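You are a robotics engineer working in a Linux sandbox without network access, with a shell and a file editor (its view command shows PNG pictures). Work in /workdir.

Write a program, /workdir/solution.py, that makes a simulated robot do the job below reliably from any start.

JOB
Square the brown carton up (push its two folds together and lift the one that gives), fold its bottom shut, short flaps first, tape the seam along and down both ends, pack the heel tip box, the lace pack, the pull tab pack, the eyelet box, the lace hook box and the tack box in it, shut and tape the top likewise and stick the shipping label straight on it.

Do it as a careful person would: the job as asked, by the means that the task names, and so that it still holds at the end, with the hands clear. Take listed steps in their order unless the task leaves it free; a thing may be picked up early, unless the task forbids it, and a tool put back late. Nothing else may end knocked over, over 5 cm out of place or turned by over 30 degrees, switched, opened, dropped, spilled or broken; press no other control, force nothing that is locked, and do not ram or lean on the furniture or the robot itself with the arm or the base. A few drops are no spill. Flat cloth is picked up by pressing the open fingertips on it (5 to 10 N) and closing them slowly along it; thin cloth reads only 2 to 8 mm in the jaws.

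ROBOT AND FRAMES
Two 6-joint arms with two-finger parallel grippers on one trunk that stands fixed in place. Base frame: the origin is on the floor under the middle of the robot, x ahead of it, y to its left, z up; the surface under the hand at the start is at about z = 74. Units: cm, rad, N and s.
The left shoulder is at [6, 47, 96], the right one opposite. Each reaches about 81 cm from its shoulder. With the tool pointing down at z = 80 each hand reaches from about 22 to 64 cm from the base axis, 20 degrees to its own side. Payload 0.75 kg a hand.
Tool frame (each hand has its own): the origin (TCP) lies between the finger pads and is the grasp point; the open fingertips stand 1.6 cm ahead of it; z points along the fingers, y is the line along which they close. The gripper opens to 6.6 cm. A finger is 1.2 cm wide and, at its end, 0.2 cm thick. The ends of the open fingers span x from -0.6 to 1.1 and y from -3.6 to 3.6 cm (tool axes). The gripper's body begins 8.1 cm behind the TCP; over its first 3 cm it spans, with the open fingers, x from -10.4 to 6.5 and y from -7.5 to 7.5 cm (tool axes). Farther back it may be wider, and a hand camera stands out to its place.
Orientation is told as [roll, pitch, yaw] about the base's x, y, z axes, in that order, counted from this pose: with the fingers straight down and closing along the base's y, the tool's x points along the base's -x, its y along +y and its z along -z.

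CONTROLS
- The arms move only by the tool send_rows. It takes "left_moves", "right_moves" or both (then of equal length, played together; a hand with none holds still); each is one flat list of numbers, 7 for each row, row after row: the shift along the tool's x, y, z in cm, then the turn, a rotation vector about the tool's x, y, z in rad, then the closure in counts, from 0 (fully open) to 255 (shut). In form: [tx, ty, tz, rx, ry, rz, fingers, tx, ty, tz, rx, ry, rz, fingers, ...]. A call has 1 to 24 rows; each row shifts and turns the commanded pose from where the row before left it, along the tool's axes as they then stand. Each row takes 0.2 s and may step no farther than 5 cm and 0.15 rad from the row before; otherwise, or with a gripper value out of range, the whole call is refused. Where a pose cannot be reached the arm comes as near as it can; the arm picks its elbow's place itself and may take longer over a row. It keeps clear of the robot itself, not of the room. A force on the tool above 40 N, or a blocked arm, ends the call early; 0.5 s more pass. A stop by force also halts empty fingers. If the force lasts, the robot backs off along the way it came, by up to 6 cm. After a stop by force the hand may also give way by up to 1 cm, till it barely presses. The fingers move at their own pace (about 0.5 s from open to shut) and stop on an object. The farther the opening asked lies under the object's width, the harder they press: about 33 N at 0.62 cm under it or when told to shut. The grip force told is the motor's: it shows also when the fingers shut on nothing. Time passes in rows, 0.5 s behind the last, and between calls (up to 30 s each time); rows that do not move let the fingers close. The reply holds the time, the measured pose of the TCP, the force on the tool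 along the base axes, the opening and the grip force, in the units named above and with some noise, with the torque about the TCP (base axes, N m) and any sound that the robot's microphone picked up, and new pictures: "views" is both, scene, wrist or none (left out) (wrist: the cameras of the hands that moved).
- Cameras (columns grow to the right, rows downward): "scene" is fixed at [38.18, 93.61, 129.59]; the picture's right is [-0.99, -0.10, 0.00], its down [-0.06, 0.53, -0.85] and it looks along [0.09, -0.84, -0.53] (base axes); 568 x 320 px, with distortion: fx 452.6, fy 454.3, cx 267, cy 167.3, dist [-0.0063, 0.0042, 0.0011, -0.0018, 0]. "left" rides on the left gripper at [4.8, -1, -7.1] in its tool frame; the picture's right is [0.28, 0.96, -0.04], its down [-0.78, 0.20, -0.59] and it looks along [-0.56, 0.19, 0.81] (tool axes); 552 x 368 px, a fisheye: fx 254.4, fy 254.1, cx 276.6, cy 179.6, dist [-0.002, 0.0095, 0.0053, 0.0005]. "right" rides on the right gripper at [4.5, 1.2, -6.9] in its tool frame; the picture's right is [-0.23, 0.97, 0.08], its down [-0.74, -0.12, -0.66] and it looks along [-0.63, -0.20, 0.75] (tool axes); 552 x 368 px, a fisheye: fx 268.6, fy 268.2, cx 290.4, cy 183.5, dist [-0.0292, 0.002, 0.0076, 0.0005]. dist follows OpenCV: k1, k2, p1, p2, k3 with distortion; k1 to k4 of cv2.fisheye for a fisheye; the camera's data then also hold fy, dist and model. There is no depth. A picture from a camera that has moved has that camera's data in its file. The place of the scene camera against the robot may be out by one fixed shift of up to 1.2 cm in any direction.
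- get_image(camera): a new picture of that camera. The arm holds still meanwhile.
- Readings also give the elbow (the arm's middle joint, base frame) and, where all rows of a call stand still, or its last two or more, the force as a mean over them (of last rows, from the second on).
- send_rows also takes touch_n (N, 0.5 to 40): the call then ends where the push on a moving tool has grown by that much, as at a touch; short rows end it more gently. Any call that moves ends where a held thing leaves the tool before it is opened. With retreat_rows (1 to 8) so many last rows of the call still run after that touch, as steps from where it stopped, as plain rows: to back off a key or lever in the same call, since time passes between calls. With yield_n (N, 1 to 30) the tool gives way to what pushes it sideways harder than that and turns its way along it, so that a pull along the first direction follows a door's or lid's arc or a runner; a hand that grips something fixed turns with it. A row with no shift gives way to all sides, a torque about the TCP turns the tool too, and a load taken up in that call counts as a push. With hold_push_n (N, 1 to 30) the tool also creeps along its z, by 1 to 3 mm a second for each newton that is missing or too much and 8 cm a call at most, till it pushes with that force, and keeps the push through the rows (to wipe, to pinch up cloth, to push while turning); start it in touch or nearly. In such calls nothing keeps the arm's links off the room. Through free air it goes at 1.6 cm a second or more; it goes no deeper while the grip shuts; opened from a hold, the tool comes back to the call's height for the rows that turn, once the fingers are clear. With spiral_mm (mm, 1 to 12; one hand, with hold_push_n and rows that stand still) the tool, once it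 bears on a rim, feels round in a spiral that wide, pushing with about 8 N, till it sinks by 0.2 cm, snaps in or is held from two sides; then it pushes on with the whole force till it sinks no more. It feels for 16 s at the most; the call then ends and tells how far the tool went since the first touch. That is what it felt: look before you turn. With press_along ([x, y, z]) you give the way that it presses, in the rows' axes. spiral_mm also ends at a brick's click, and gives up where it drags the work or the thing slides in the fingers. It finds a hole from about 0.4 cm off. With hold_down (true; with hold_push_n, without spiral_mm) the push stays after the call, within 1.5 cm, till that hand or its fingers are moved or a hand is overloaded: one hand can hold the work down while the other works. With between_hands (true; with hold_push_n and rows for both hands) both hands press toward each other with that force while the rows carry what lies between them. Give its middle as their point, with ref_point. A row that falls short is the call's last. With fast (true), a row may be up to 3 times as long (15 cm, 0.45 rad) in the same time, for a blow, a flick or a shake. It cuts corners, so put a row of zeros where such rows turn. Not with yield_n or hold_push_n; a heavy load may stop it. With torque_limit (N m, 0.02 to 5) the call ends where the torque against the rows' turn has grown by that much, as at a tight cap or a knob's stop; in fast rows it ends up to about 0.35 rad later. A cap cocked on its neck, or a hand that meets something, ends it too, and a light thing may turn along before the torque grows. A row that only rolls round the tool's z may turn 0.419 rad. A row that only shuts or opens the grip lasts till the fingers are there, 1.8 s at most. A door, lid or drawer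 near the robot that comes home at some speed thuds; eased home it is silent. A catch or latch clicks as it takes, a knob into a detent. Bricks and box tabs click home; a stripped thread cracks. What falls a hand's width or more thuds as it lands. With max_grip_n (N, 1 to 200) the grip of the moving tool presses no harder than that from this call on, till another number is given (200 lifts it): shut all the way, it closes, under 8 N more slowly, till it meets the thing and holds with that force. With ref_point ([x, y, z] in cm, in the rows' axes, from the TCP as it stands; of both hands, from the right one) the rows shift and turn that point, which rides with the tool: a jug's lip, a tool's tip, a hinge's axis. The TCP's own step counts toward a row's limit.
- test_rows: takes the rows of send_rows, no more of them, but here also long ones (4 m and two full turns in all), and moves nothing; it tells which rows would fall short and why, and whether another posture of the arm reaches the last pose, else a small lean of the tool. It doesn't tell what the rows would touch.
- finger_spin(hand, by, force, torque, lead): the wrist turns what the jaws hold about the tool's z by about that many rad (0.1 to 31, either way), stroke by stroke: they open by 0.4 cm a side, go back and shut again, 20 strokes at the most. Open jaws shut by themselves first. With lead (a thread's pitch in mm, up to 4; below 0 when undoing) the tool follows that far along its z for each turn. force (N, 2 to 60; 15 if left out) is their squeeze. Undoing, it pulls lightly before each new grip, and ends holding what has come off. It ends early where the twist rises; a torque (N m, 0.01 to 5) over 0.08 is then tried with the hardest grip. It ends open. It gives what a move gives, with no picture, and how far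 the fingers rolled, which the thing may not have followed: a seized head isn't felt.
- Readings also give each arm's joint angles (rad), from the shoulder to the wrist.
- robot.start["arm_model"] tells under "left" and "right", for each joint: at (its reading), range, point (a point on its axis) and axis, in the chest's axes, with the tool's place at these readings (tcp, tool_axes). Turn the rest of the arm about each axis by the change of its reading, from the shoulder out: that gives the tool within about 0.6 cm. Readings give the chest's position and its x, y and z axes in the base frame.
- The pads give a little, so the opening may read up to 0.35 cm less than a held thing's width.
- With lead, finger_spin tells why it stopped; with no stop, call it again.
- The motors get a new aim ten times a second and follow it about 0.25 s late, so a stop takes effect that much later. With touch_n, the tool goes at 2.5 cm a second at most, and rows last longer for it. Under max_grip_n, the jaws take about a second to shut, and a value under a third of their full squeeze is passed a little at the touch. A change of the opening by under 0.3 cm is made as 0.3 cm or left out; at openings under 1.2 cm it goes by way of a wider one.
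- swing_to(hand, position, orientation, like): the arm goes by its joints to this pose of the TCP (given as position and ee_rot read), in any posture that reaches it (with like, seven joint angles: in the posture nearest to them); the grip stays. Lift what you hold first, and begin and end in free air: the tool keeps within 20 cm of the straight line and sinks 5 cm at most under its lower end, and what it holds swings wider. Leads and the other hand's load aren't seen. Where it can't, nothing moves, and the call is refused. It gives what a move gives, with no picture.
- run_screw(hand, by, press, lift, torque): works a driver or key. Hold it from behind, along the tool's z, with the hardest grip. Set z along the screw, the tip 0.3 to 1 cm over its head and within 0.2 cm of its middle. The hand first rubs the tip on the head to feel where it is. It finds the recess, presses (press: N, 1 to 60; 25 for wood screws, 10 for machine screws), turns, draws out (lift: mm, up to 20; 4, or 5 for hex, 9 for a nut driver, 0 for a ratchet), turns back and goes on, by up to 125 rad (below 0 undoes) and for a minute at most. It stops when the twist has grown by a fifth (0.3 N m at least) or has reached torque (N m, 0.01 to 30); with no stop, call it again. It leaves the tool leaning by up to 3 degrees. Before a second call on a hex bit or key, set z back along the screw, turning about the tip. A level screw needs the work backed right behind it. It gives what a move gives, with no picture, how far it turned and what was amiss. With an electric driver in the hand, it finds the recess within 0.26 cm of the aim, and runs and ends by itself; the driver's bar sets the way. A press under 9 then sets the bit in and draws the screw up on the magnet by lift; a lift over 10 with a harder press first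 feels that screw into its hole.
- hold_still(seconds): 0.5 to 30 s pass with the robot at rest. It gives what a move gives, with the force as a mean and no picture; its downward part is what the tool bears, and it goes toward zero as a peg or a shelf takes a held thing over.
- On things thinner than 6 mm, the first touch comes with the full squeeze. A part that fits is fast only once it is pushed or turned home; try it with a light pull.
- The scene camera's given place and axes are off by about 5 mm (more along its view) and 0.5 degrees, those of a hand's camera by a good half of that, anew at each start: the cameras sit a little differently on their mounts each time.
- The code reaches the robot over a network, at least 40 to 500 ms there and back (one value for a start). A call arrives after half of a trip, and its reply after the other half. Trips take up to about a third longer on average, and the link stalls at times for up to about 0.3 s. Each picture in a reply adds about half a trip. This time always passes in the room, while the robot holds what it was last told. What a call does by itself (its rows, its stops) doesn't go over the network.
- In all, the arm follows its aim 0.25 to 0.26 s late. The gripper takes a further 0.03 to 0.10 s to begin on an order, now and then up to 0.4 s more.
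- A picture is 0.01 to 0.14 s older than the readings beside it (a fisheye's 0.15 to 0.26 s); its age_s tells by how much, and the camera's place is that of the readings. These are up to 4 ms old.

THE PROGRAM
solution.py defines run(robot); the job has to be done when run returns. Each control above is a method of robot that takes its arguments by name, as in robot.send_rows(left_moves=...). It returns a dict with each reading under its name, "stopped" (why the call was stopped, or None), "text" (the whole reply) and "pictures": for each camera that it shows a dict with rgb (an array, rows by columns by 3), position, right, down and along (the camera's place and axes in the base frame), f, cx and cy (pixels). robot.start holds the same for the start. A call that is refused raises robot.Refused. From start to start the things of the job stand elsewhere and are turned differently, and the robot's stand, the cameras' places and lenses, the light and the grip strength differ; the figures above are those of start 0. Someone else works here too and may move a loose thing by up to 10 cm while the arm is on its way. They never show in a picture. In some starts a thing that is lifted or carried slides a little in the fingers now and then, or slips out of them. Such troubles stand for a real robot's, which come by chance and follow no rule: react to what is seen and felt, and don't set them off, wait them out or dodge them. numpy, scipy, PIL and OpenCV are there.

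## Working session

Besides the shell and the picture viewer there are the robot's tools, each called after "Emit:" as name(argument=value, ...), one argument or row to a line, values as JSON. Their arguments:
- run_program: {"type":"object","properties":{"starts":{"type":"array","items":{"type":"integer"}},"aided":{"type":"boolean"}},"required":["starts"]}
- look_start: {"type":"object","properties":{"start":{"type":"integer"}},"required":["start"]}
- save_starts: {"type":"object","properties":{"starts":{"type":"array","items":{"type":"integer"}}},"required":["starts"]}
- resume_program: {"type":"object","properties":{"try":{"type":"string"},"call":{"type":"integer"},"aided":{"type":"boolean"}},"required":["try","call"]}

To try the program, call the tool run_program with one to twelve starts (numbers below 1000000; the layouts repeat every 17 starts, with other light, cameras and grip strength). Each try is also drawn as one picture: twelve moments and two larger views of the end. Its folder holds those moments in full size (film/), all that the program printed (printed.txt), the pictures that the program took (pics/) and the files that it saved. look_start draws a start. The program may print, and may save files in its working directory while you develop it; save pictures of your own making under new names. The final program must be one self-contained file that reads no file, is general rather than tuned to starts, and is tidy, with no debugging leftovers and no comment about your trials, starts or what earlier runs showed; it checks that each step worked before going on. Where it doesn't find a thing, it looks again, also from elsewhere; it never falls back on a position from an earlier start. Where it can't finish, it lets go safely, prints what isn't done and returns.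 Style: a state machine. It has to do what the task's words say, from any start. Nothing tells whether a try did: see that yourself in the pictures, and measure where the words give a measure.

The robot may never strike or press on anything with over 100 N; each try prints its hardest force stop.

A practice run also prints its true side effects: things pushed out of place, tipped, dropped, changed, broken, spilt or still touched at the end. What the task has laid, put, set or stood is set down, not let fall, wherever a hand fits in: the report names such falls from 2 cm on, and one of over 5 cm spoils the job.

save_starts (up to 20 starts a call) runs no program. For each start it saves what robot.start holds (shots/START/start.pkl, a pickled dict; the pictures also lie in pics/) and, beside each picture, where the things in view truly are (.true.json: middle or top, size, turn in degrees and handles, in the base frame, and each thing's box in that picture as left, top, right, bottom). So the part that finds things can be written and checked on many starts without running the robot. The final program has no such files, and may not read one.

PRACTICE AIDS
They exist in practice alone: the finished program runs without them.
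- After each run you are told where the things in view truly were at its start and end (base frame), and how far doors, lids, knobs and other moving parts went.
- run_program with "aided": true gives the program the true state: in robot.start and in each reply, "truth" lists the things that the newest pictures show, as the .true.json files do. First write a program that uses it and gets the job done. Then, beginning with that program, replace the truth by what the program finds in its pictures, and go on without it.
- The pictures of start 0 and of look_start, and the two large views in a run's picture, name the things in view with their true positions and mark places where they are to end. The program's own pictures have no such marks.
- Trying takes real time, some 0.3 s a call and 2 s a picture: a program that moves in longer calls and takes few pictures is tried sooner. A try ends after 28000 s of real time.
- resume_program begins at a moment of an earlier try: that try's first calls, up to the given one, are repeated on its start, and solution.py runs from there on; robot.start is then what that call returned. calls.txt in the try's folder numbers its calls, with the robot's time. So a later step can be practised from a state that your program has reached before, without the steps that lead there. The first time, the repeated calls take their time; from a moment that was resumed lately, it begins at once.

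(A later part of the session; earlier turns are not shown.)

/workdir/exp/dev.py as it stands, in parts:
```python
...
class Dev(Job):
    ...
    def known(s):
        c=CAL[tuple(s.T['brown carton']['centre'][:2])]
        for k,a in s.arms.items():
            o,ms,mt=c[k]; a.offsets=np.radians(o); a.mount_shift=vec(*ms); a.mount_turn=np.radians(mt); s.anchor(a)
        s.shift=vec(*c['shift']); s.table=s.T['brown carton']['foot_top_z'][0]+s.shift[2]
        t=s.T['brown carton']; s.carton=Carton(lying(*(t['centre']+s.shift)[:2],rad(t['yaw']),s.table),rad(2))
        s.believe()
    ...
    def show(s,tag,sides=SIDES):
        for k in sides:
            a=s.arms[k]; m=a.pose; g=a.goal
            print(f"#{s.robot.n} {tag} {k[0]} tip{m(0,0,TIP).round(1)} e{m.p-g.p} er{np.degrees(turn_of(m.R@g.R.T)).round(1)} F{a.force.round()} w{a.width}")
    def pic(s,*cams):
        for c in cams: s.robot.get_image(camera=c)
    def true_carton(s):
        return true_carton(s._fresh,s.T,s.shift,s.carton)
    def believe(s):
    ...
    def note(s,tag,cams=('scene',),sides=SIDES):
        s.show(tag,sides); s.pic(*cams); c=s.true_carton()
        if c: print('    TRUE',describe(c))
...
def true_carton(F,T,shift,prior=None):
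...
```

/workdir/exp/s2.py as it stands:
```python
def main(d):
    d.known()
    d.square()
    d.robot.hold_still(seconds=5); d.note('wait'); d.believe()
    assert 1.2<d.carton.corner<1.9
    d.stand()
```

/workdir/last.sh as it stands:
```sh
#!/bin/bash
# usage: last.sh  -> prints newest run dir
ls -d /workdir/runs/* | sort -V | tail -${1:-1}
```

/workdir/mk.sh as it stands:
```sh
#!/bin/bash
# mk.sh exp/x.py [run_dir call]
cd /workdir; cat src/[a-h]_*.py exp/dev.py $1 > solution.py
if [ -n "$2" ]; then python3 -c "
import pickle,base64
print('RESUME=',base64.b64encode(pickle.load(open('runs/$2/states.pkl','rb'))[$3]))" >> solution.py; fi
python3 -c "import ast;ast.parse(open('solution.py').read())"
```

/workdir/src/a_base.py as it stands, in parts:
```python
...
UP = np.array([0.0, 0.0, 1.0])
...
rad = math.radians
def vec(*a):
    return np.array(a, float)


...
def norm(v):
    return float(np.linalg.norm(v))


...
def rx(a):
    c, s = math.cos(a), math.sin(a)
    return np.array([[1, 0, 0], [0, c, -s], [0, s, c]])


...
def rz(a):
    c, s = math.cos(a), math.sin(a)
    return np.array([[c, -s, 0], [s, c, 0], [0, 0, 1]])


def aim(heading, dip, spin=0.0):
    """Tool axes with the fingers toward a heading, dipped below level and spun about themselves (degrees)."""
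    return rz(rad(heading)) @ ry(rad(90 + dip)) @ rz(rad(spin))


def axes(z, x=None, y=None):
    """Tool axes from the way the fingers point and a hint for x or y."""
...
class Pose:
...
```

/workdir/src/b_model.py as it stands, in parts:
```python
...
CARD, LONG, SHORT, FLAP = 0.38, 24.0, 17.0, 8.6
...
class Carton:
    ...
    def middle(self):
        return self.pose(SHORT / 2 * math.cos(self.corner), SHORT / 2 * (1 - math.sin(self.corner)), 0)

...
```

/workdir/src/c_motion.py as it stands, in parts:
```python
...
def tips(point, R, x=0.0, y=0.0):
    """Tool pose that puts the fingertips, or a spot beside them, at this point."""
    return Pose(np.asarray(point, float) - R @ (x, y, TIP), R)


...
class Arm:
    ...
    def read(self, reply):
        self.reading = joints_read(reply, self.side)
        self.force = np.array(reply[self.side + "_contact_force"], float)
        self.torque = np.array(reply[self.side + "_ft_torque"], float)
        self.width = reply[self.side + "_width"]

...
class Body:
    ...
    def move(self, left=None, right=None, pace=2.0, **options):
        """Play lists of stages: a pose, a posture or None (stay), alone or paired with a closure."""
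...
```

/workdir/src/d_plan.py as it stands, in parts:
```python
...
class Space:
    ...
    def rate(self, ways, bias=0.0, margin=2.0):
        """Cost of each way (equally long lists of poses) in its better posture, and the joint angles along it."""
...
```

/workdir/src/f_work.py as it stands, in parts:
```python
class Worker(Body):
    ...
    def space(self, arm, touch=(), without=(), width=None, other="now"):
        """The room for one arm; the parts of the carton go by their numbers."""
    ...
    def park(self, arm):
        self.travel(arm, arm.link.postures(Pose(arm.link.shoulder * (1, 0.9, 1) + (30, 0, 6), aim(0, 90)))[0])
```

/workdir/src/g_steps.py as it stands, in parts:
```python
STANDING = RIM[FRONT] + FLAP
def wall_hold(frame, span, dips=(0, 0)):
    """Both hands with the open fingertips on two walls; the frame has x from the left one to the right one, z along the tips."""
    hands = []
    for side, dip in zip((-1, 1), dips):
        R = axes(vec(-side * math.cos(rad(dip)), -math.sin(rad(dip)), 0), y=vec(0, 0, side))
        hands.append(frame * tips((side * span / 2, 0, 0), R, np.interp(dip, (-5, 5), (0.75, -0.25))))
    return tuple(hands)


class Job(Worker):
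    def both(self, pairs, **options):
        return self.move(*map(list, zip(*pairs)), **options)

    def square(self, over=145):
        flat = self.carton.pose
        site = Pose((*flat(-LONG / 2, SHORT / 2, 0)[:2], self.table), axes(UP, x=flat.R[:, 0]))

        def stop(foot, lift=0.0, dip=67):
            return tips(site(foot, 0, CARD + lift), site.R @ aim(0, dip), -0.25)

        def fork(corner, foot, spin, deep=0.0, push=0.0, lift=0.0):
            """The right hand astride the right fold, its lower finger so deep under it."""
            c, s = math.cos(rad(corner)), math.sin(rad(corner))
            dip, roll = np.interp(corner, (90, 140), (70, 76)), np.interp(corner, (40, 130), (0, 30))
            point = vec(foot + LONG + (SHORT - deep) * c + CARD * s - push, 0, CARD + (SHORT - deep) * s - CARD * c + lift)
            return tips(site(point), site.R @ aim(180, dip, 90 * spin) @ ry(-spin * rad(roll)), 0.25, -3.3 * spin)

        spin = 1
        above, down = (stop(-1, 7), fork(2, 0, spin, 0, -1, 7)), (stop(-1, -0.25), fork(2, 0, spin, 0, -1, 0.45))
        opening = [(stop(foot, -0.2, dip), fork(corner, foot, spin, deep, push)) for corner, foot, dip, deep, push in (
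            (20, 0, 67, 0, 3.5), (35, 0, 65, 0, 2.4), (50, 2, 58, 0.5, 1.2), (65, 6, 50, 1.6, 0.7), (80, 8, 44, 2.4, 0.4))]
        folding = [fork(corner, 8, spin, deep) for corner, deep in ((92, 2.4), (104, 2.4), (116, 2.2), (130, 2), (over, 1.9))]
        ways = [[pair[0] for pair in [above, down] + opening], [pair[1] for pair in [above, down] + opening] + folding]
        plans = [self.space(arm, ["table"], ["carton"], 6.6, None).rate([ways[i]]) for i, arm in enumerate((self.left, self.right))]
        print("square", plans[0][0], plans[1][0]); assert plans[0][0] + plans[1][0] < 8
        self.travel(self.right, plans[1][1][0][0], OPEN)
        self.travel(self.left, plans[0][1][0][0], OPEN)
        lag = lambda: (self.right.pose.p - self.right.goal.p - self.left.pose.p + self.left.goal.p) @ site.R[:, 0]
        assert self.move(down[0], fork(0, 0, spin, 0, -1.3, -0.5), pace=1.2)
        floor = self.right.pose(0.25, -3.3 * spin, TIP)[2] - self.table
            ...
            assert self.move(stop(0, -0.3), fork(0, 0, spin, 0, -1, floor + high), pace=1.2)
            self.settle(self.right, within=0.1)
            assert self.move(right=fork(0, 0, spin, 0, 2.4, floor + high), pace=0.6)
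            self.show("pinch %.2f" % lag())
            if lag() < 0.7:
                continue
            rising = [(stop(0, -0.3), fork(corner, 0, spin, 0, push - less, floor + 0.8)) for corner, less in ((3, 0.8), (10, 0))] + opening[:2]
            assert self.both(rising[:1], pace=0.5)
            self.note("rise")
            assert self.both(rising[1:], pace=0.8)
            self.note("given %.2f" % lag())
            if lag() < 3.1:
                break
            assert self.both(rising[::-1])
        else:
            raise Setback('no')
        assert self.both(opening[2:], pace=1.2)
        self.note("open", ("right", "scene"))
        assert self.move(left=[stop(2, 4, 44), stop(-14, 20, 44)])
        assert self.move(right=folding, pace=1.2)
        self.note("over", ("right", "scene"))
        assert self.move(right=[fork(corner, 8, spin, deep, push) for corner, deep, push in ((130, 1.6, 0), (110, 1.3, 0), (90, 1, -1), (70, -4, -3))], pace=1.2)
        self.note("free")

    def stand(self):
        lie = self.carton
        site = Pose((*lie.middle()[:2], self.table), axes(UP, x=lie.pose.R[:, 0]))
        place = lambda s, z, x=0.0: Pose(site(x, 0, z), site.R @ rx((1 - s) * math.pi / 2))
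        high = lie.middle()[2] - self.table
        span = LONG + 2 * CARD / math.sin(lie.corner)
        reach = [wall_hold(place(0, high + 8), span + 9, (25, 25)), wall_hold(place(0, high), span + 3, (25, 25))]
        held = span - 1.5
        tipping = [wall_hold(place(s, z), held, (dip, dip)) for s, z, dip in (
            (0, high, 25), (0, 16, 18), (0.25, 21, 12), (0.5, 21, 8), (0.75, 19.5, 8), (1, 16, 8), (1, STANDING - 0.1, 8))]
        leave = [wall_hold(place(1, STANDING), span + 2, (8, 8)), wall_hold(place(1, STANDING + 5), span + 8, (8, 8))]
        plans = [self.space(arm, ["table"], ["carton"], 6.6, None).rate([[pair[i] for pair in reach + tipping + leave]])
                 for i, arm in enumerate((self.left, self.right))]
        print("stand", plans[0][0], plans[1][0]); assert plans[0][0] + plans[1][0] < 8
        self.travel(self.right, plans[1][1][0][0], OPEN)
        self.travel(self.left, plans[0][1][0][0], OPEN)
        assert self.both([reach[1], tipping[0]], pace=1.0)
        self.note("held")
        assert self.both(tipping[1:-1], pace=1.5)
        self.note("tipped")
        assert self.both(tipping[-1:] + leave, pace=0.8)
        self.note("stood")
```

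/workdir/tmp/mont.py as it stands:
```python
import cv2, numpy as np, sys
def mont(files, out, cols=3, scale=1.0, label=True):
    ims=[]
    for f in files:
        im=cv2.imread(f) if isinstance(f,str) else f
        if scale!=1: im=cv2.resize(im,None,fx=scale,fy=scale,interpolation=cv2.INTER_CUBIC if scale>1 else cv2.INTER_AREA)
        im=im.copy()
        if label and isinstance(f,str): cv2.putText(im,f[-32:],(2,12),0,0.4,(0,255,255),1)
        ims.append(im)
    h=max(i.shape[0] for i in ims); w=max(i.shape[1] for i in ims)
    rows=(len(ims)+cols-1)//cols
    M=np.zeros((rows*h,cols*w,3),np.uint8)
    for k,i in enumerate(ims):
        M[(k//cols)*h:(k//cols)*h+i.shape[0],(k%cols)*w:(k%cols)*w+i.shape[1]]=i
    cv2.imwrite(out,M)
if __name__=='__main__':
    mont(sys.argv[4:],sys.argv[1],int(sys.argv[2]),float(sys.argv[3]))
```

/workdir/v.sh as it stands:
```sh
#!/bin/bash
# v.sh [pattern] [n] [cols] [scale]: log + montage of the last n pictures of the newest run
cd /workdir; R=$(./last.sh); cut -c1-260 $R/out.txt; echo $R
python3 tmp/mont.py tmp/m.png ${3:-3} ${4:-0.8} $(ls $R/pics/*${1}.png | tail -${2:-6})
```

View /workdir/tmp/m.png

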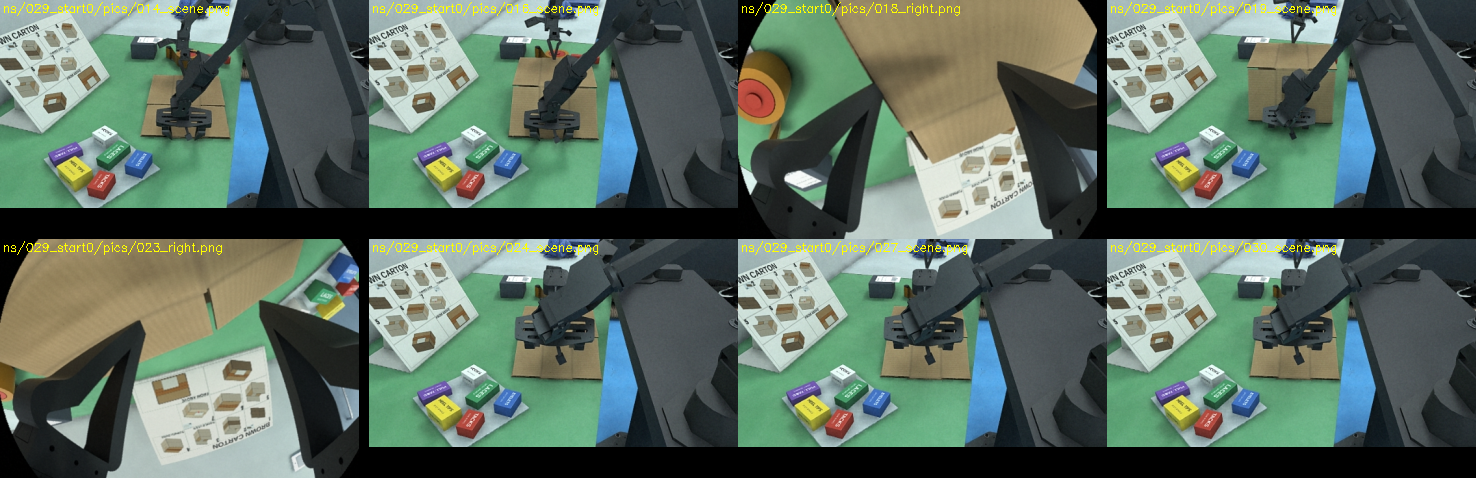

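```bash
cd /workdir; python3 - <<'EOF'
s=open('src/g_steps.py').read()
s=s.replace("(50, 2, 58, 0.5, 1.2), (65, 6, 50, 1.6, 0.7), (80, 8, 44, 2.4, 0.4))]","(50, 2, 58, 0, 1.5), (65, 6, 50, 0, 1.2), (80, 8, 42, 0.5, 1.0), (94, 8, 35, 1.3, 0.8))]")
s=s.replace("[fork(corner, 8, spin, deep) for corner, deep in ((92, 2.4), (104, 2.4), (116, 2.2), (130, 2), (over, 1.9))]","[fork(corner, 8, spin, deep, push) for corner, deep, push in ((104, 1.1, 0.7), (116, 0.6, 0.5), (130, 0.2, 0.3), (over, 0, 0.2))]")
s=s.replace("((130, 1.6, 0), (110, 1.3, 0), (90, 1, -1), (70, -4, -3))","((130, 0, 0.2), (110, 0, 0.2), (100, -0.5, 0), (85, -4, 0))")
s=s.replace("np.interp(corner, (90, 140), (70, 76)), np.interp(corner, (40, 130), (0, 30))","np.interp(corner, (90, 140), (70, 60)), 0")
s=s.replace('            self.note("rise")\n','').replace('self.note("given %.2f" % lag())','self.show("given %.2f" % lag())')
open('src/g_steps.py','w').write(s)
EOF
./mk.sh exp/s2.py
```

```text
(no output)
```

Emit:
run_program(
  starts=[0],
  aided=true,
)

```text
start 0: the program ran to its end; ended at 58 s after 31 calls; force stops 0; side effects: none; picture: runs/030_start0/film.png
truly, at the start (base frame, cm): brown carton middle [41.6, 9.6, 74.2], turned -88.0 degrees; heel tip box middle [66.9, 41.7, 76.5], turned 143.0 degrees; brown carton inside top [37.1, 9.5, 82.9], turned -88.0 degrees; lace pack middle [59.4, 33.4, 75.9], turned 64.0 degrees; pull tab pack middle [72.6, 34.2, 75.8], turned 44.0 degrees; eyelet box middle [52.0, 36.4, 76.2], turned 74.0 degrees; lace hook box middle [63.9, 26.4, 76.2], turned 145.0 degrees; tack box middle [59.4, 44.3, 76.1], turned 78.0 degrees; shipping label middle [62.0, -42.8, 81.6], turned -89.0 degrees; brown carton back bottom flap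 middle [32.7, -7.7, 75.2], turned to 0.0 degrees (shut 90.0, open 0.0); brown carton front bottom flap middle [32.2, 9.3, 74.2], turned to 0.0 degrees (shut 90.0, open 0.0); brown carton left bottom flap middle [32.5, 12.8, 74.9], turned to 0.0 degrees (shut 90.0, open 0.0); brown carton back wall middle [42.1, -7.4, 75.2], turned to 178.0 degrees (shut 90.0, open 0.0); brown carton left wall middle [41.5, 13.1, 74.9], turned to 2.0 degrees (shut 90.0, open 0.0); brown carton back top flap middle [51.5, -7.1, 75.2], turned to 0.0 degrees (shut 90.0, open 0.0); brown carton front top flap middle [51.0, 9.9, 74.2], turned to 0.0 degrees (shut 90.0, open 0.0)
truly, at the end (base frame, cm): brown carton middle [43.1, 12.6, 74.2], turned -98.0 degrees; heel tip box middle [66.9, 41.7, 76.5], turned 143.0 degrees; brown carton inside top [38.7, 13.2, 82.9], turned -98.0 degrees; lace pack middle [59.4, 33.4, 75.9], turned 64.0 degrees; pull tab pack middle [72.6, 34.2, 75.8], turned 44.0 degrees; eyelet box middle [52.0, 36.4, 76.2], turned 74.0 degrees; lace hook box middle [63.9, 26.4, 76.2], turned 145.0 degrees; tack box middle [59.4, 44.3, 76.1], turned 78.0 degrees; shipping label middle [62.0, -42.8, 81.6], turned -89.0 degrees; brown carton left wall middle [43.9, 18.0, 79.8], turned to 38.4 degrees (shut 90.0, open 0.0); brown carton left bottom flap middle [35.0, 19.2, 79.8], turned to -0.0 degrees (shut 90.0, open 0.0); brown carton left top flap middle [52.8, 16.7, 79.8], turned to -0.0 degrees (shut 90.0, open 0.0); brown carton right wall middle [40.5, -6.0, 79.5], turned to 38.4 degrees (shut 90.0, open 0.0); brown carton right top flap middle [49.4, -7.3, 79.5], turned to -0.0 degrees (shut 90.0, open 0.0); brown carton back wall middle [41.3, -0.6, 85.2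], turned to 141.6 degrees (shut 90.0, open 0.0); brown carton back top flap middle [50.6, -1.9, 85.2], turned to 0.1 degrees (shut 90.0, open 0.0)
truly, parts that move: brown carton back bottom flap turns from 90 (shut) to 0 (open) degrees: 0 at the start, 0 to 0.1 on the way, 0.1 at the end; brown carton front bottom flap turns from 90 (shut) to 0 (open) degrees: 0 at the start, 0 to 0.5 on the way, 0.5 at the end; brown carton left bottom flap turns from 90 (shut) to 0 (open) degrees: 0 at the start, 0 to 0 on the way, -0 at the end; brown carton back wall turns from 90 (shut) to 0 (open) degrees: 178 at the start, 45 to 178 on the way, 141.6 at the end; brown carton left wall turns from 90 (shut) to 0 (open) degrees: 2 at the start, 2 to 96.8 on the way, 38.4 at the end; brown carton back top flap turns from 90 (shut) to 0 (open) degrees: 0 at the start, 0 to 0.1 on the way, 0.1 at the end; brown carton front top flap turns from 90 (shut) to 0 (open) degrees: 0 at the start, 0 to 0 on the way, 0 at the end; brown carton left top flap turns from 90 (shut) to 0 (open) degrees: 0 at the start, 0 to 0 on the way, -0 at the end
```

```bash
cd /workdir; ./v.sh "" 8 4 0.65
```

```text
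square [4.11] [2.63]
floor -0.03749193534679307
#10 pinch 2.40 l tip[42.3 22.3 74.3] e[0.35 0.46 0.17] er[ 0.1 -0.   0.8] F[-10.  12.  12.] w6.6
#10 pinch 2.40 r tip[ 44.2 -15.8  75.9] e[ 0.78 -1.93 -0.07] er[-1.  -0.2 -1. ] F[-16. -27.  11.] w6.6
#12 given 2.30 l tip[42.5 22.8 74.3] e[0.53 1.01 0.15] er[ 0.1 -0.2  1. ] F[ 5.  9. 12.] w6.6
#12 given 2.30 r tip[ 44.3 -12.3  85.2] e[ 0.94 -1.28  0.12] er[-0.7 -1.  -0.8] F[  1. -12.  -2.] w6.6
#13 open l tip[42.8 14.2 74.8] e[0.58 0.43 0.69] er[-0.4 -0.5  0.4] F[ 2.  5. 10.] w6.6
#13 open r tip[43.4 -5.7 92.6] e[0.25 0.07 1.24] er[ 0.8 -1.  -0.2] F[-12. -10.   3.] w6.57
    TRUE mid[42.6  2.6 83.4] x[ 0.04 -1.   -0.04] z[1.   0.04 0.  ] corner 96.8 flaps[0 0 0 0 0 0 0 0]
#17 over l tip[41.3 36.  94.2] e[-0.16  0.25 -0.08] er[-0.   0.5  0. ] F[ 0. -2. -9.] w6.6
#17 over r tip[43.1  6.4 88.3] e[ 0.4  -0.09  2.06] er[ 1.8 -0.9 -0.7] F[-12. -17.  10.] w6.57
    TRUE mid[42.6  9.6 80.5] x[ 0.04 -1.   -0.  ] z[1.   0.04 0.  ] corner 135.0 flaps[0 0 0 0 0 0 0 0]
#20 free l tip[41.3 36.  94.2] e[-0.16  0.25 -0.08] er[-0.   0.5  0. ] F[-0. -2. -9.] w6.6
#20 free r tip[43.2 -9.4 96.1] e[-0.06  0.03 -0.39] er[-0.1  0.2  0.1] F[14. 12.  1.] w6.6
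    TRUE mid[42.6 -0.4 82.8] x[ 0.04 -1.   -0.  ] z[1.   0.04 0.  ] corner 75.9 flaps[0 0 0 0 0 0 0 0]
#22 wait l tip[41.3 36.  94.2] e[-0.16  0.25 -0.08] er[-0.   0.5  0. ] F[-0. -2. -9.] w6.6
#22 wait r tip[43.2 -9.4 96.1] e[-0.06  0.03 -0.39] er[-0.1  0.2  0.1] F[14. 12.  1.] w6.6
    TRUE mid[42.6 -0.4 82.7] x[ 0.03 -1.    0.  ] z[1.   0.03 0.  ] corner 75.3 flaps[0 0 0 0 0 0 0 0]
stand [0.05] [0.18]
#26 held l tip[42.1 11.5 82.6] e[-0.05  0.21  0.1 ] er[-0.2 -0.2  0. ] F[-11.   8.   7.] w6.6
#26 held r tip[ 43.  -12.4  82.4] e[ 0.05 -0.2  -0.07] er[-0.   0.1 -0.3] F[-9. -8.  5.] w6.6
    TRUE mid[42.5 -0.9 84.1] x[ 0.03 -0.99  0.13] z[ 1.    0.03 -0.  ] corner 63.3 flaps[0 0 0 0 0 0 0 0]
#28 tipped l tip[41.8 11.4 90.4] e[-0.09  0.18  0.34] er[-0.2 -0.3 -0. ] F[-11.   3.   6.] w6.6
#28 tipped r tip[ 43.  -12.4  90.4] e[ 0.22 -0.26  0.27] er[ 0.  -0.2 -0.5] F[-9. -3.  6.] w6.6
    TRUE mid[43.   4.8 80.2] x[-0.14 -0.99 -0.  ] z[ 0.99 -0.14 -0.  ] corner 42.3 flaps[0 0 0 0 0 0 0 0]
#30 stood l tip[41.7 16.  92.5] e[-0.09  0.   -0.28] er[0.  0.2 0.2] F[ 12.  -4. -10.] w6.6
#30 stood r tip[ 42.8 -16.8  92.6] e[-0.13  0.04 -0.2 ] er[-0.   0.5 -0.3] F[12.  5. -9.] w6.6
    TRUE mid[42.9  6.  79.8] x[-0.14 -0.99  0.  ] z[ 0.99 -0.14 -0.  ] corner 38.4 flaps[0 0 0 0 0 0 0 0]
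/workdir/runs/030_start0
```

View /workdir/tmp/m.png

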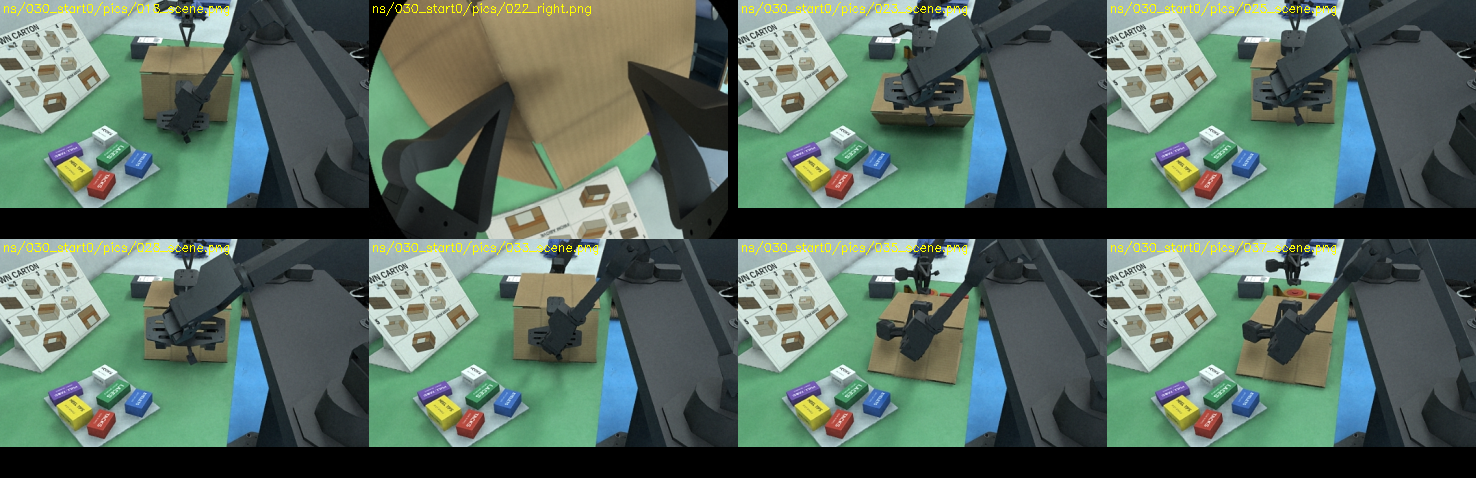

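```bash
cd /workdir; cat > exp/s5.py <<'EOF'
def main(d):
    flat = d.carton.pose
    site = Pose((*flat(-LONG / 2, SHORT / 2, 0)[:2], d.table), axes(UP, x=flat.R[:, 0]))
    def fork(corner, deep=0.0, push=0.0, foot=8):
        c, s = math.cos(rad(corner)), math.sin(rad(corner))
        point = vec(foot + LONG + (SHORT - deep) * c + CARD * s - push, 0, CARD + (SHORT - deep) * s - CARD * c)
        return tips(site(point), site.R @ aim(180, np.interp(corner, (90, 140), (70, 60)), 90), 0.25, -3.3)
    back=[fork(a,0,0.2) for a in (125,110,100,90,80,70)]
    forth=[fork(a,0.9,0.7) for a in (80,90,104,116,128)]+[fork(137,0,0.2)]
    d.robot.hold_still(seconds=30); d.note('held',sides=['right'])
    d.move(right=[fork(125,0,.2),fork(110,0,.2),fork(100,-.5),fork(95,-4)],pace=1.2); d.note('free',sides=['right'])
    d.robot.hold_still(seconds=10); d.note('wait',sides=[])
    for i in range(3):
        c=d.true_carton(); a=math.degrees(c.corner)
        d.move(right=[fork(a,-3),fork(a,1.2,0.2)]+[fork(b,1.0,0.7) for b in (a+10,104,116,128)]+[fork(137,0,0.2)],pace=1.2); d.note('over',sides=['right'])
        d.move(right=[fork(125,0,.2),fork(110,0,.2),fork(100,-.5),fork(95,-4)],pace=1.2); d.note('free',sides=[])
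EOF
./mk.sh exp/s5.py 030_start0 17
```

```text
(no output)
```

Emit:
resume_program(
  try="030_start0",
  call=17,
  aided=true,
)

```text
start 0: the program ran to its end; ended at 98 s after 18 calls; force stops 0; side effects: none; picture: runs/031_start0/film.png
truly, at the start (base frame, cm): brown carton middle [41.6, 9.6, 74.2], turned -88.0 degrees; heel tip box middle [66.9, 41.7, 76.5], turned 143.0 degrees; brown carton inside top [37.1, 9.5, 82.9], turned -88.0 degrees; lace pack middle [59.4, 33.4, 75.9], turned 64.0 degrees; pull tab pack middle [72.6, 34.2, 75.8], turned 44.0 degrees; eyelet box middle [52.0, 36.4, 76.2], turned 74.0 degrees; lace hook box middle [63.9, 26.4, 76.2], turned 145.0 degrees; tack box middle [59.4, 44.3, 76.1], turned 78.0 degrees; shipping label middle [62.0, -42.8, 81.6], turned -89.0 degrees; brown carton back bottom flap middle [32.7, -7.7, 75.2], turned to 0.0 degrees (shut 90.0, open 0.0); brown carton front bottom flap middle [32.2, 9.3, 74.2], turned to 0.0 degrees (shut 90.0, open 0.0); brown carton left bottom flap middle [32.5, 12.8, 74.9], turned to 0.0 degrees (shut 90.0, open 0.0); brown carton back wall middle [42.1, -7.4, 75.2], turned to 178.0 degrees (shut 90.0, open 0.0); brown carton left wall middle [41.5, 13.1, 74.9], turned to 2.0 degrees (shut 90.0, open 0.0); brown carton back top flap middle [51.5, -7.1, 75.2], turned to 0.0 degrees (shut 90.0, open 0.0); brown carton front top flap middle [51.0, 9.9, 74.2], turned to 0.0 degrees (shut 90.0, open 0.0)
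truly, at the end (base frame, cm): brown carton middle [41.6, 1.5, 74.2], turned -88.0 degrees; heel tip box middle [66.9, 41.7, 76.5], turned 143.0 degrees; lace pack middle [59.4, 33.4, 75.9], turned 64.0 degrees; pull tab pack middle [72.6, 34.2, 75.8], turned 44.0 degrees; eyelet box middle [52.0, 36.4, 76.2], turned 74.0 degrees; lace hook box middle [63.9, 26.4, 76.2], turned 145.0 degrees; tack box middle [59.4, 44.3, 76.1], turned 78.0 degrees; shipping label middle [62.0, -42.8, 81.6], turned -89.0 degrees; brown carton back wall middle [41.6, 2.7, 91.5], turned to 86.1 degrees (shut 90.0, open 0.0); brown carton back top flap middle [51.0, 3.0, 91.5], turned to 0.1 degrees (shut 90.0, open 0.0); brown carton back bottom flap middle [32.2, 2.4, 91.5], turned to 0.1 degrees (shut 90.0, open 0.0); brown carton right wall middle [42.0, -10.1, 82.9], turned to 93.9 degrees (shut 90.0, open 0.0); brown carton right top flap middle [51.0, -9.8, 82.9], turned to 0.0 degrees (shut 90.0, open 0.0); brown carton right bottom flap middle [33.0, -10.4, 82.9], turned to 0.0 degrees (shut 90.0, open 0.0); brown carton left wall middle [41.2, 14.3, 82.9], turned to 93.9 degrees (shut 90.0, open 0.0); brown carton front top flap middle [51.0, 1.8, 74.2], turned to 0.1 degrees (shut 90.0, open 0.0)
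truly, parts that move: brown carton back bottom flap turns from 90 (shut) to 0 (open) degrees: 0 at the start, 0 to 0.1 on the way, 0.1 at the end; brown carton front bottom flap turns from 90 (shut) to 0 (open) degrees: 0 at the start, 0 to 0.5 on the way, 0.5 at the end; brown carton left bottom flap turns from 90 (shut) to 0 (open) degrees: 0 at the start, 0 to 0 on the way, 0 at the end; brown carton back wall turns from 90 (shut) to 0 (open) degrees: 178 at the start, 45 to 178 on the way, 86.1 at the end; brown carton left wall turns from 90 (shut) to 0 (open) degrees: 2 at the start, 2 to 135 on the way, 93.9 at the end; brown carton back top flap turns from 90 (shut) to 0 (open) degrees: 0 at the start, 0 to 0.1 on the way, 0.1 at the end; brown carton front top flap turns from 90 (shut) to 0 (open) degrees: 0 at the start, 0 to 0.1 on the way, 0.1 at the end; brown carton left top flap turns from 90 (shut) to 0 (open) degrees: 0 at the start, 0 to 0 on the way, -0 at the end
```

```bash
cd /workdir; cut -c1-150 $(./last.sh)/out.txt
```

```text
#18 held r tip[43.1  6.4 88.3] e[ 0.4  -0.09  2.06] er[ 1.8 -0.9 -0.7] F[-12. -17.  10.] w6.57
    TRUE mid[42.7  9.7 80.5] x[ 0.04 -1.   -0.  ] z[1.   0.04 0.  ] corner 135.0 flaps[0 0 0 0 0 0 0 0]
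#20 free r tip[43.1 -5.9 96.3] e[-0.   -0.03 -0.27] er[-0.2  0.  -0.2] F[-1.  1. -7.] w6.6
    TRUE mid[42.4  2.  83. ] x[ 0.04 -1.    0.  ] z[1.   0.04 0.  ] corner 94.0 flaps[0 0 0 0 0 0 0 0]
    TRUE mid[42.4  2.  83. ] x[ 0.03 -1.    0.  ] z[ 1.    0.03 -0.  ] corner 93.7 flaps[0 0 0 0 0 0 0 0]
#24 over r tip[42.8  4.8 88.5] e[ 0.06 -0.07  0.57] er[ 0.4 -0.3 -0.2] F[-13. -16.   0.] w6.6
    TRUE mid[42.2  8.2 80.6] x[ 0.03 -1.    0.  ] z[ 1.    0.03 -0.  ] corner 133.5 flaps[0 0 0 0 0 0 0 0]
    TRUE mid[42.4  2.2 83. ] x[ 0.03 -1.    0.  ] z[ 1.    0.03 -0.  ] corner 93.9 flaps[0 0 0 0 0 0 0 0]
#28 over r tip[42.6  4.9 88.3] e[-0.11 -0.    0.3 ] er[ 0.5 -0.1 -0.4] F[-14. -17.   2.] w6.6
    TRUE mid[42.2  8.1 80.5] x[ 0.03 -1.   -0.  ] z[1.   0.03 0.  ] corner 134.9 flaps[0 0 0 0 0 0 0 0]
    TRUE mid[42.3  2.1 83. ] x[ 0.03 -1.    0.  ] z[1.   0.03 0.  ] corner 94.0 flaps[0 0 0 0 0 0 0 0]
#32 over r tip[42.7  4.8 88.3] e[-0.03 -0.07  0.33] er[ 0.1 -0.3 -0.1] F[-13. -15.  -0.] w6.6
    TRUE mid[42.2  8.  80.5] x[ 0.03 -1.   -0.  ] z[1.   0.03 0.  ] corner 134.7 flaps[0 0 0 0 0 0 0 0]
    TRUE mid[42.3  2.1 83. ] x[ 0.03 -1.    0.  ] z[1.   0.03 0.  ] corner 94.0 flaps[0 0 0 0 0 0 0 0]
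```

```bash
cd /workdir; python3 - <<'EOF'
s=open('src/g_steps.py').read()
s=s.replace("def square(self, over=145)","def square(self, over=134)").replace("(116, 0.6, 0.5), (130, 0.2, 0.3), (over, 0, 0.2)","(116, 0.6, 0.5), (126, 0.2, 0.3), (over, 0, 0.2)")
s=s.replace('        self.note("over", ("right", "scene"))\n','        self.robot.hold_still(seconds=5); self.note("over")\n').replace('        self.note("open", ("right", "scene"))\n','')
a=s.index('        place = lambda s, z, x=0.0');b=s.index('        plans = [self.space(arm, ["table"], ["carton"], 6.6, None).rate([[pair[i] for pair in reach')
s=s[:a]+'''        def hold(corner, z, tipped=0.0, slant=0.0, dips=(0, 0), loose=0.0):
            """Hands 11 cm apart along the short walls, which stand at a slant."""
            line = rz(rad(slant))[:2, :2] @ (LONG * math.sin(rad(corner)) + 2 * CARD + loose, 11 + LONG * math.cos(rad(corner)))
            tilt = math.degrees(math.atan2(line[1], line[0]))
            frame = Pose(site(0, 0, z), site.R @ rx((1 - tipped) * math.pi / 2) @ rz(rad(tilt)))
            return wall_hold(frame, norm(line), (dips[0] + tilt, dips[1] - tilt))

        high, now = lie.middle()[2] - self.table, math.degrees(lie.corner)
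        reach = [hold(now, high + 8, 0, now - 90, (32, 20), 8), hold(now, high + 0.5, 0, now - 90, (32, 20), 3)]
        tipping = [hold(now, high + 0.5, 0, now - 90, (32, 20)), hold(100, high + 1, 0, 8, (28, 20)), hold(115, 13, 0, 8, (20, 15)),
                   hold(131, 18, 0, 8, (10, 10))]
        tipping += [hold(131, z, s, 8, (5, 5)) for s, z in ((0.1, 22), (0.3, 24), (0.5, 24), (0.75, 21.5), (1, 16), (1, STANDING + 0.4))]
        leave = [hold(c, STANDING, 1, s, (5, 5), loose) for c, s, loose in ((115, 0, 0), (100, -8, 0), (90, -12, 2))]
        leave += [hold(90, STANDING + 5, 1, -12, (5, 5), 8)]
'''+s[b:]
s=s.replace("np.interp(dip, (-5, 5), (0.75, -0.25))","-0.25")
s=s.replace("self.both([reach[1], tipping[0]], pace=1.0)","self.both([reach[1]] + tipping[:4], pace=1.0)").replace("tipping[1:-1]","tipping[4:-1]")
open('src/g_steps.py','w').write(s)
EOF
cat > exp/s2.py <<'EOF'
def main(d):
    d.known()
    d.square()
    d.believe()
    assert 1.2<d.carton.corner<1.9
    d.stand(); d.believe()
    d.park(d.left); d.park(d.right); d.note('parked')
EOF
./mk.sh exp/s2.py
```

```text
(no output)
```

Emit:
run_program(
  starts=[0],
  aided=true,
)

```text
start 0: the program ran to its end; ended at 57 s after 27 calls; force stops 1, the hardest at 40 N; side effects: order carton back is still touched; order carton back top is still touched; picture: runs/032_start0/film.png
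truly, at the start (base frame, cm): brown carton middle [41.6, 9.6, 74.2], turned -88.0 degrees; heel tip box middle [66.9, 41.7, 76.5], turned 143.0 degrees; brown carton inside top [37.1, 9.5, 82.9], turned -88.0 degrees; lace pack middle [59.4, 33.4, 75.9], turned 64.0 degrees; pull tab pack middle [72.6, 34.2, 75.8], turned 44.0 degrees; eyelet box middle [52.0, 36.4, 76.2], turned 74.0 degrees; lace hook box middle [63.9, 26.4, 76.2], turned 145.0 degrees; tack box middle [59.4, 44.3, 76.1], turned 78.0 degrees; shipping label middle [62.0, -42.8, 81.6], turned -89.0 degrees; brown carton back bottom flap middle [32.7, -7.7, 75.2], turned to 0.0 degrees (shut 90.0, open 0.0); brown carton front bottom flap middle [32.2, 9.3, 74.2], turned to 0.0 degrees (shut 90.0, open 0.0); brown carton left bottom flap middle [32.5, 12.8, 74.9], turned to 0.0 degrees (shut 90.0, open 0.0); brown carton back wall middle [42.1, -7.4, 75.2], turned to 178.0 degrees (shut 90.0, open 0.0); brown carton left wall middle [41.5, 13.1, 74.9], turned to 2.0 degrees (shut 90.0, open 0.0); brown carton back top flap middle [51.5, -7.1, 75.2], turned to 0.0 degrees (shut 90.0, open 0.0); brown carton front top flap middle [51.0, 9.9, 74.2], turned to 0.0 degrees (shut 90.0, open 0.0)
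truly, at the end (base frame, cm): brown carton middle [40.8, 0.9, 74.3], turned -102.0 degrees; heel tip box middle [66.9, 41.7, 76.5], turned 143.0 degrees; lace pack middle [59.4, 33.4, 75.9], turned 64.0 degrees; pull tab pack middle [72.6, 34.2, 75.8], turned 44.0 degrees; eyelet box middle [52.0, 36.4, 76.2], turned 74.0 degrees; lace hook box middle [63.9, 26.4, 76.2], turned 145.0 degrees; tack box middle [59.4, 44.3, 76.1], turned 78.0 degrees; shipping label middle [62.0, -42.8, 81.6], turned -89.0 degrees; brown carton back top flap middle [49.7, -2.9, 91.3], turned to 1.4 degrees (shut 90.0, open 0.0); brown carton back wall middle [40.5, -1.0, 91.5], turned to 96.5 degrees (shut 90.0, open 0.0); brown carton left wall middle [43.1, 11.9, 82.9], turned to 83.5 degrees (shut 90.0, open 0.0); brown carton right top flap middle [47.0, -13.8, 82.8], turned to -0.0 degrees (shut 90.0, open 0.0); brown carton right wall middle [38.1, -12.0, 82.9], turned to 83.5 degrees (shut 90.0, open 0.0); brown carton left top flap middle [51.9, 10.1, 82.8], turned to 0.0 degrees (shut 90.0, open 0.0); brown carton left bottom flap middle [34.3, 13.7, 83.0], turned to 0.0 degrees (shut 90.0, open 0.0); brown carton back bottom flap middle [31.3, 0.9, 91.6], turned to 0.2 degrees (shut 90.0, open 0.0)
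truly, parts that move: brown carton back bottom flap turns from 90 (shut) to 0 (open) degrees: 0 at the start, 0 to 0.2 on the way, 0.2 at the end; brown carton front bottom flap turns from 90 (shut) to 0 (open) degrees: 0 at the start, 0 to 0.4 on the way, 0.4 at the end; brown carton left bottom flap turns from 90 (shut) to 0 (open) degrees: 0 at the start, 0 to 0 on the way, 0 at the end; brown carton back wall turns from 90 (shut) to 0 (open) degrees: 178 at the start, 45.4 to 178 on the way, 96.5 at the end; brown carton left wall turns from 90 (shut) to 0 (open) degrees: 2 at the start, 2 to 134.6 on the way, 83.5 at the end; brown carton back top flap turns from 90 (shut) to 0 (open) degrees: 0 at the start, 0 to 1.4 on the way, 1.4 at the end; brown carton front top flap turns from 90 (shut) to 0 (open) degrees: 0 at the start, 0 to 0.8 on the way, 0.8 at the end; brown carton left top flap turns from 90 (shut) to 0 (open) degrees: 0 at the start, 0 to 0 on the way, 0 at the end
```

```bash
cd /workdir; ./v.sh "" 6 3 0.65
```

```text
square [4.11] [0.77]
floor 0.009770391403961298
#10 pinch 2.44 l tip[42.2 22.4 74.3] e[0.31 0.58 0.21] er[ 0.1 -0.3  0.7] F[-9. 13. 11.] w6.6
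#10 pinch 2.44 r tip[ 44.1 -15.7  75.9] e[ 0.63 -1.85 -0.1 ] er[-1.1 -0.1 -0.8] F[-16. -26.   9.] w6.6
#12 given 2.33 l tip[42.4 22.9 74.3] e[0.46 1.05 0.13] er[ 0.4 -0.1  1.2] F[ 4. 10. 12.] w6.6
#12 given 2.33 r tip[ 44.2 -12.3  85.2] e[ 0.87 -1.27  0.16] er[-0.7 -1.  -0.8] F[  0. -11.  -4.] w6.6
#16 over l tip[41.3 36.  94.2] e[-0.1   0.22 -0.08] er[ 0.1  0.4 -0.3] F[ 0. -1. -9.] w6.6
#16 over r tip[42.6  4.1 89.1] e[-0.21 -0.13  0.53] er[ 0.2 -0.4  0. ] F[-15. -15.   0.] w6.6
    TRUE mid[42.5  7.8 80.9] x[ 0.04 -1.   -0.  ] z[1.   0.04 0.  ] corner 130.5 flaps[0 0 0 0 0 0 0 0]
#18 free l tip[41.3 36.  94.3] e[-0.09  0.22 -0.02] er[ 0.1  0.3 -0.3] F[ 0. -2. -9.] w6.6
#18 free r tip[43.1 -9.4 96.1] e[-0.19  0.08 -0.36] er[-0.1  0.2  0.1] F[14. 12. -0.] w6.6
    TRUE mid[42.8  0.6 82.9] x[ 0.05 -1.    0.  ] z[1.   0.05 0.  ] corner 80.5 flaps[0 0 0 0 0 0 0 0]
stand [0.06] [0.21]
#23 held l tip[42.3 10.5 92.4] e[-0.08  0.19 -0.44] er[ 0.4  0.4 -0. ] F[  0.   3. -10.] w6.6
#23 held r tip[43.4 -9.3 90.7] e[ 0.16 -0.13 -0.09] er[-0.5 -0.4 -0.6] F[-8. -6.  4.] w6.6
    TRUE mid[43.3 -0.5 88.3] x[ 0.02 -0.89 -0.47] z[ 1.    0.03 -0.02] corner 134.6 flaps[0 0 0 0 0 0 0 0]
   TXT 25 heard: thud
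   TXT 25 stopped in row 17 (right hand): the force on the tool passed its limit at 40 N (the readings are from after the stop); the commanded pose is now the measured one
Traceback (most recent call last):
  File "solution.py", line 922, in run
    try: main(d)
         ~~~~^^^
  File "solution.py", line 931, in main
    d.stand(); d.believe()
    ~~~~~~~^^
  File "solution.py", line 810, in stand
    assert self.both(tipping[4:-1], pace=1.5)
           ~~~~~~~~~^^^^^^^^^^^^^^^^^^^^^^^^^
AssertionError

/workdir/runs/032_start0
```

View /workdir/tmp/m.png

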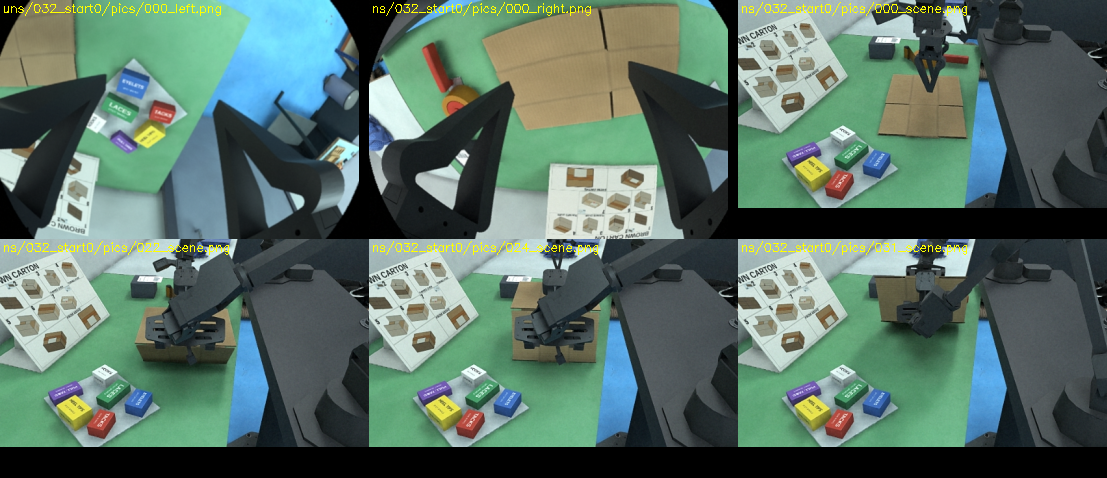

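```bash
cd /workdir; python3 - <<'EOF'
s=open('src/g_steps.py').read()
a=s.index('        def hold(corner, z');b=s.index('        plans = [self.space(arm, ["table"], ["carton"], 6.6, None).rate([[pair[i] for pair in reach')
s=s[:a]+'''        def hold(corner, slant, dips=(5, 5), loose=0.0, lift=0.0, tipped=0.0):
            """Hands offset along the short walls, which stand at a slant."""
            offset = np.interp(corner, (120, 135), (10.5, 14))
            line = rz(rad(slant))[:2, :2] @ (LONG * math.sin(rad(corner)) + 2 * CARD + loose, offset + LONG * math.cos(rad(corner)))
            tilt = math.degrees(math.atan2(line[1], line[0]))
            z = STANDING if tipped else LONG / 2 * math.sin(rad(corner - 90 - slant)) + SHORT / 2 * math.cos(rad(slant))
            frame = Pose(site(0, 0, z + lift), site.R @ rx((1 - tipped) * math.pi / 2) @ rz(rad(tilt)))
            return wall_hold(frame, norm(line), (dips[0] + tilt, dips[1] - tilt))

        now = math.degrees(lie.corner)
        reach = [hold(now, now - 90, (32, 20), 8, 8), hold(now, now - 90, (32, 20), 3)]
        tipping = [hold(now, now - 90, (32, 20)), hold(100, 8, (28, 20)), hold(115, 8, (20, 15)), hold(128, 8, (10, 10)), hold(135, 8, loose=-2.5)]
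        tipping += [hold(135, 8, (5, 5), -2.5, lift, s) for s, lift in ((0.05, 7), (0.3, 10), (0.5, 10), (0.75, 7.5), (1, 2.5), (1, 0.1))]
        leave = [hold(c, s, (5, 5), loose, lift, 1) for c, s, loose, lift in ((135, 8, 0, 0), (115, 0, 0, 0), (100, -8, 0, 0), (90, -12, 2, 0), (90, -12, 8, 5))]
'''+s[b:]
s=s.replace("tipping[:4]","tipping[:5]").replace("tipping[4:-1]","tipping[5:-1]")
open('src/g_steps.py','w').write(s)
EOF
cat > exp/s6.py <<'EOF'
def main(d):
    d.pic('scene'); d.believe()
    d.stand(); d.believe()
    d.park(d.left); d.park(d.right); d.note('parked')
EOF
./mk.sh exp/s6.py 032_start0 18
```

```text
(no output)
```

Emit:
resume_program(
  try="032_start0",
  call=18,
  aided=true,
)

```text
start 0: the program ran to its end; ended at 53 s after 7 calls; force stops 1, the hardest at 40 N; side effects: order carton right is still touched; order carton left is still touched; picture: runs/033_start0/film.png
truly, at the start (base frame, cm): brown carton middle [41.6, 9.6, 74.2], turned -88.0 degrees; heel tip box middle [66.9, 41.7, 76.5], turned 143.0 degrees; brown carton inside top [37.1, 9.5, 82.9], turned -88.0 degrees; lace pack middle [59.4, 33.4, 75.9], turned 64.0 degrees; pull tab pack middle [72.6, 34.2, 75.8], turned 44.0 degrees; eyelet box middle [52.0, 36.4, 76.2], turned 74.0 degrees; lace hook box middle [63.9, 26.4, 76.2], turned 145.0 degrees; tack box middle [59.4, 44.3, 76.1], turned 78.0 degrees; shipping label middle [62.0, -42.8, 81.6], turned -89.0 degrees; brown carton back bottom flap middle [32.7, -7.7, 75.2], turned to 0.0 degrees (shut 90.0, open 0.0); brown carton front bottom flap middle [32.2, 9.3, 74.2], turned to 0.0 degrees (shut 90.0, open 0.0); brown carton left bottom flap middle [32.5, 12.8, 74.9],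 turned to 0.0 degrees (shut 90.0, open 0.0); brown carton back wall middle [42.1, -7.4, 75.2], turned to 178.0 degrees (shut 90.0, open 0.0); brown carton left wall middle [41.5, 13.1, 74.9], turned to 2.0 degrees (shut 90.0, open 0.0); brown carton back top flap middle [51.5, -7.1, 75.2], turned to 0.0 degrees (shut 90.0, open 0.0); brown carton front top flap middle [51.0, 9.9, 74.2], turned to 0.0 degrees (shut 90.0, open 0.0)
truly, at the end (base frame, cm): brown carton middle [44.2, -3.1, 79.2], turned -90.0 degrees; heel tip box middle [66.9, 41.7, 76.5], turned 143.0 degrees; brown carton inside top [39.7, -6.8, 87.1], turned -90.0 degrees; lace pack middle [59.4, 33.4, 75.9], turned 64.0 degrees; pull tab pack middle [72.6, 34.2, 75.8], turned 44.0 degrees; eyelet box middle [52.0, 36.4, 76.2], turned 74.0 degrees; lace hook box middle [63.9, 26.4, 76.2], turned 145.0 degrees; tack box middle [59.4, 44.3, 76.1], turned 78.0 degrees; shipping label middle [62.0, -42.8, 81.6], turned -89.0 degrees; brown carton left wall middle [44.1, 10.8, 92.3], turned to 134.8 degrees (shut 90.0, open 0.0); brown carton right wall middle [44.2, -11.3, 82.4], turned to 134.8 degrees (shut 90.0, open 0.0); brown carton left bottom flap middle [35.1, 10.7, 92.3], turned to -0.0 degrees (shut 90.0, open 0.0); brown carton left top flap middle [53.1, 10.9, 92.3], turned to -0.0 degrees (shut 90.0, open 0.0); brown carton right bottom flap middle [35.2, -11.4, 82.4], turned to -0.0 degrees (shut 90.0, open 0.0); brown carton right top flap middle [53.2, -11.3, 82.4], turned to -0.0 degrees (shut 90.0, open 0.0); brown carton back wall middle [44.1, 2.6, 95.5], turned to 45.2 degrees (shut 90.0, open 0.0)
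truly, parts that move: brown carton back bottom flap turns from 90 (shut) to 0 (open) degrees: 0 at the start, 0 to 0.1 on the way, 0.1 at the end; brown carton front bottom flap turns from 90 (shut) to 0 (open) degrees: 0 at the start, 0 to 0.4 on the way, 0.4 at the end; brown carton left bottom flap turns from 90 (shut) to 0 (open) degrees: 0 at the start, 0 to 0 on the way, -0 at the end; brown carton back wall turns from 90 (shut) to 0 (open) degrees: 178 at the start, 45 to 178 on the way, 45.2 at the end; brown carton left wall turns from 90 (shut) to 0 (open) degrees: 2 at the start, 2 to 135 on the way, 134.8 at the end; brown carton back top flap turns from 90 (shut) to 0 (open) degrees: 0 at the start, 0 to 0 on the way, 0 at the end; brown carton front top flap turns from 90 (shut) to 0 (open) degrees: 0 at the start, 0 to 0.1 on the way, 0 at the end; brown carton left top flap turns from 90 (shut) to 0 (open) degrees: 0 at the start, 0 to 0 on the way, -0 at the end
```

```bash
cd /workdir; ./v.sh "" 4 4 0.65
```

```text
stand [0.07] [0.32]
   TXT 23 stopped in row 13 (right hand): the force on the tool passed its limit at 40 N (the readings are from after the stop); the commanded pose is now the measured one
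Traceback (most recent call last):
  File "solution.py", line 922, in run
    try: main(d)
         ~~~~^^^
  File "solution.py", line 928, in main
    d.stand(); d.believe()
    ~~~~~~~^^
  File "solution.py", line 808, in stand
    assert self.both([reach[1]] + tipping[:5], pace=1.0)
           ~~~~~~~~~^^^^^^^^^^^^^^^^^^^^^^^^^^^^^^^^^^^^
AssertionError

/workdir/runs/033_start0
```

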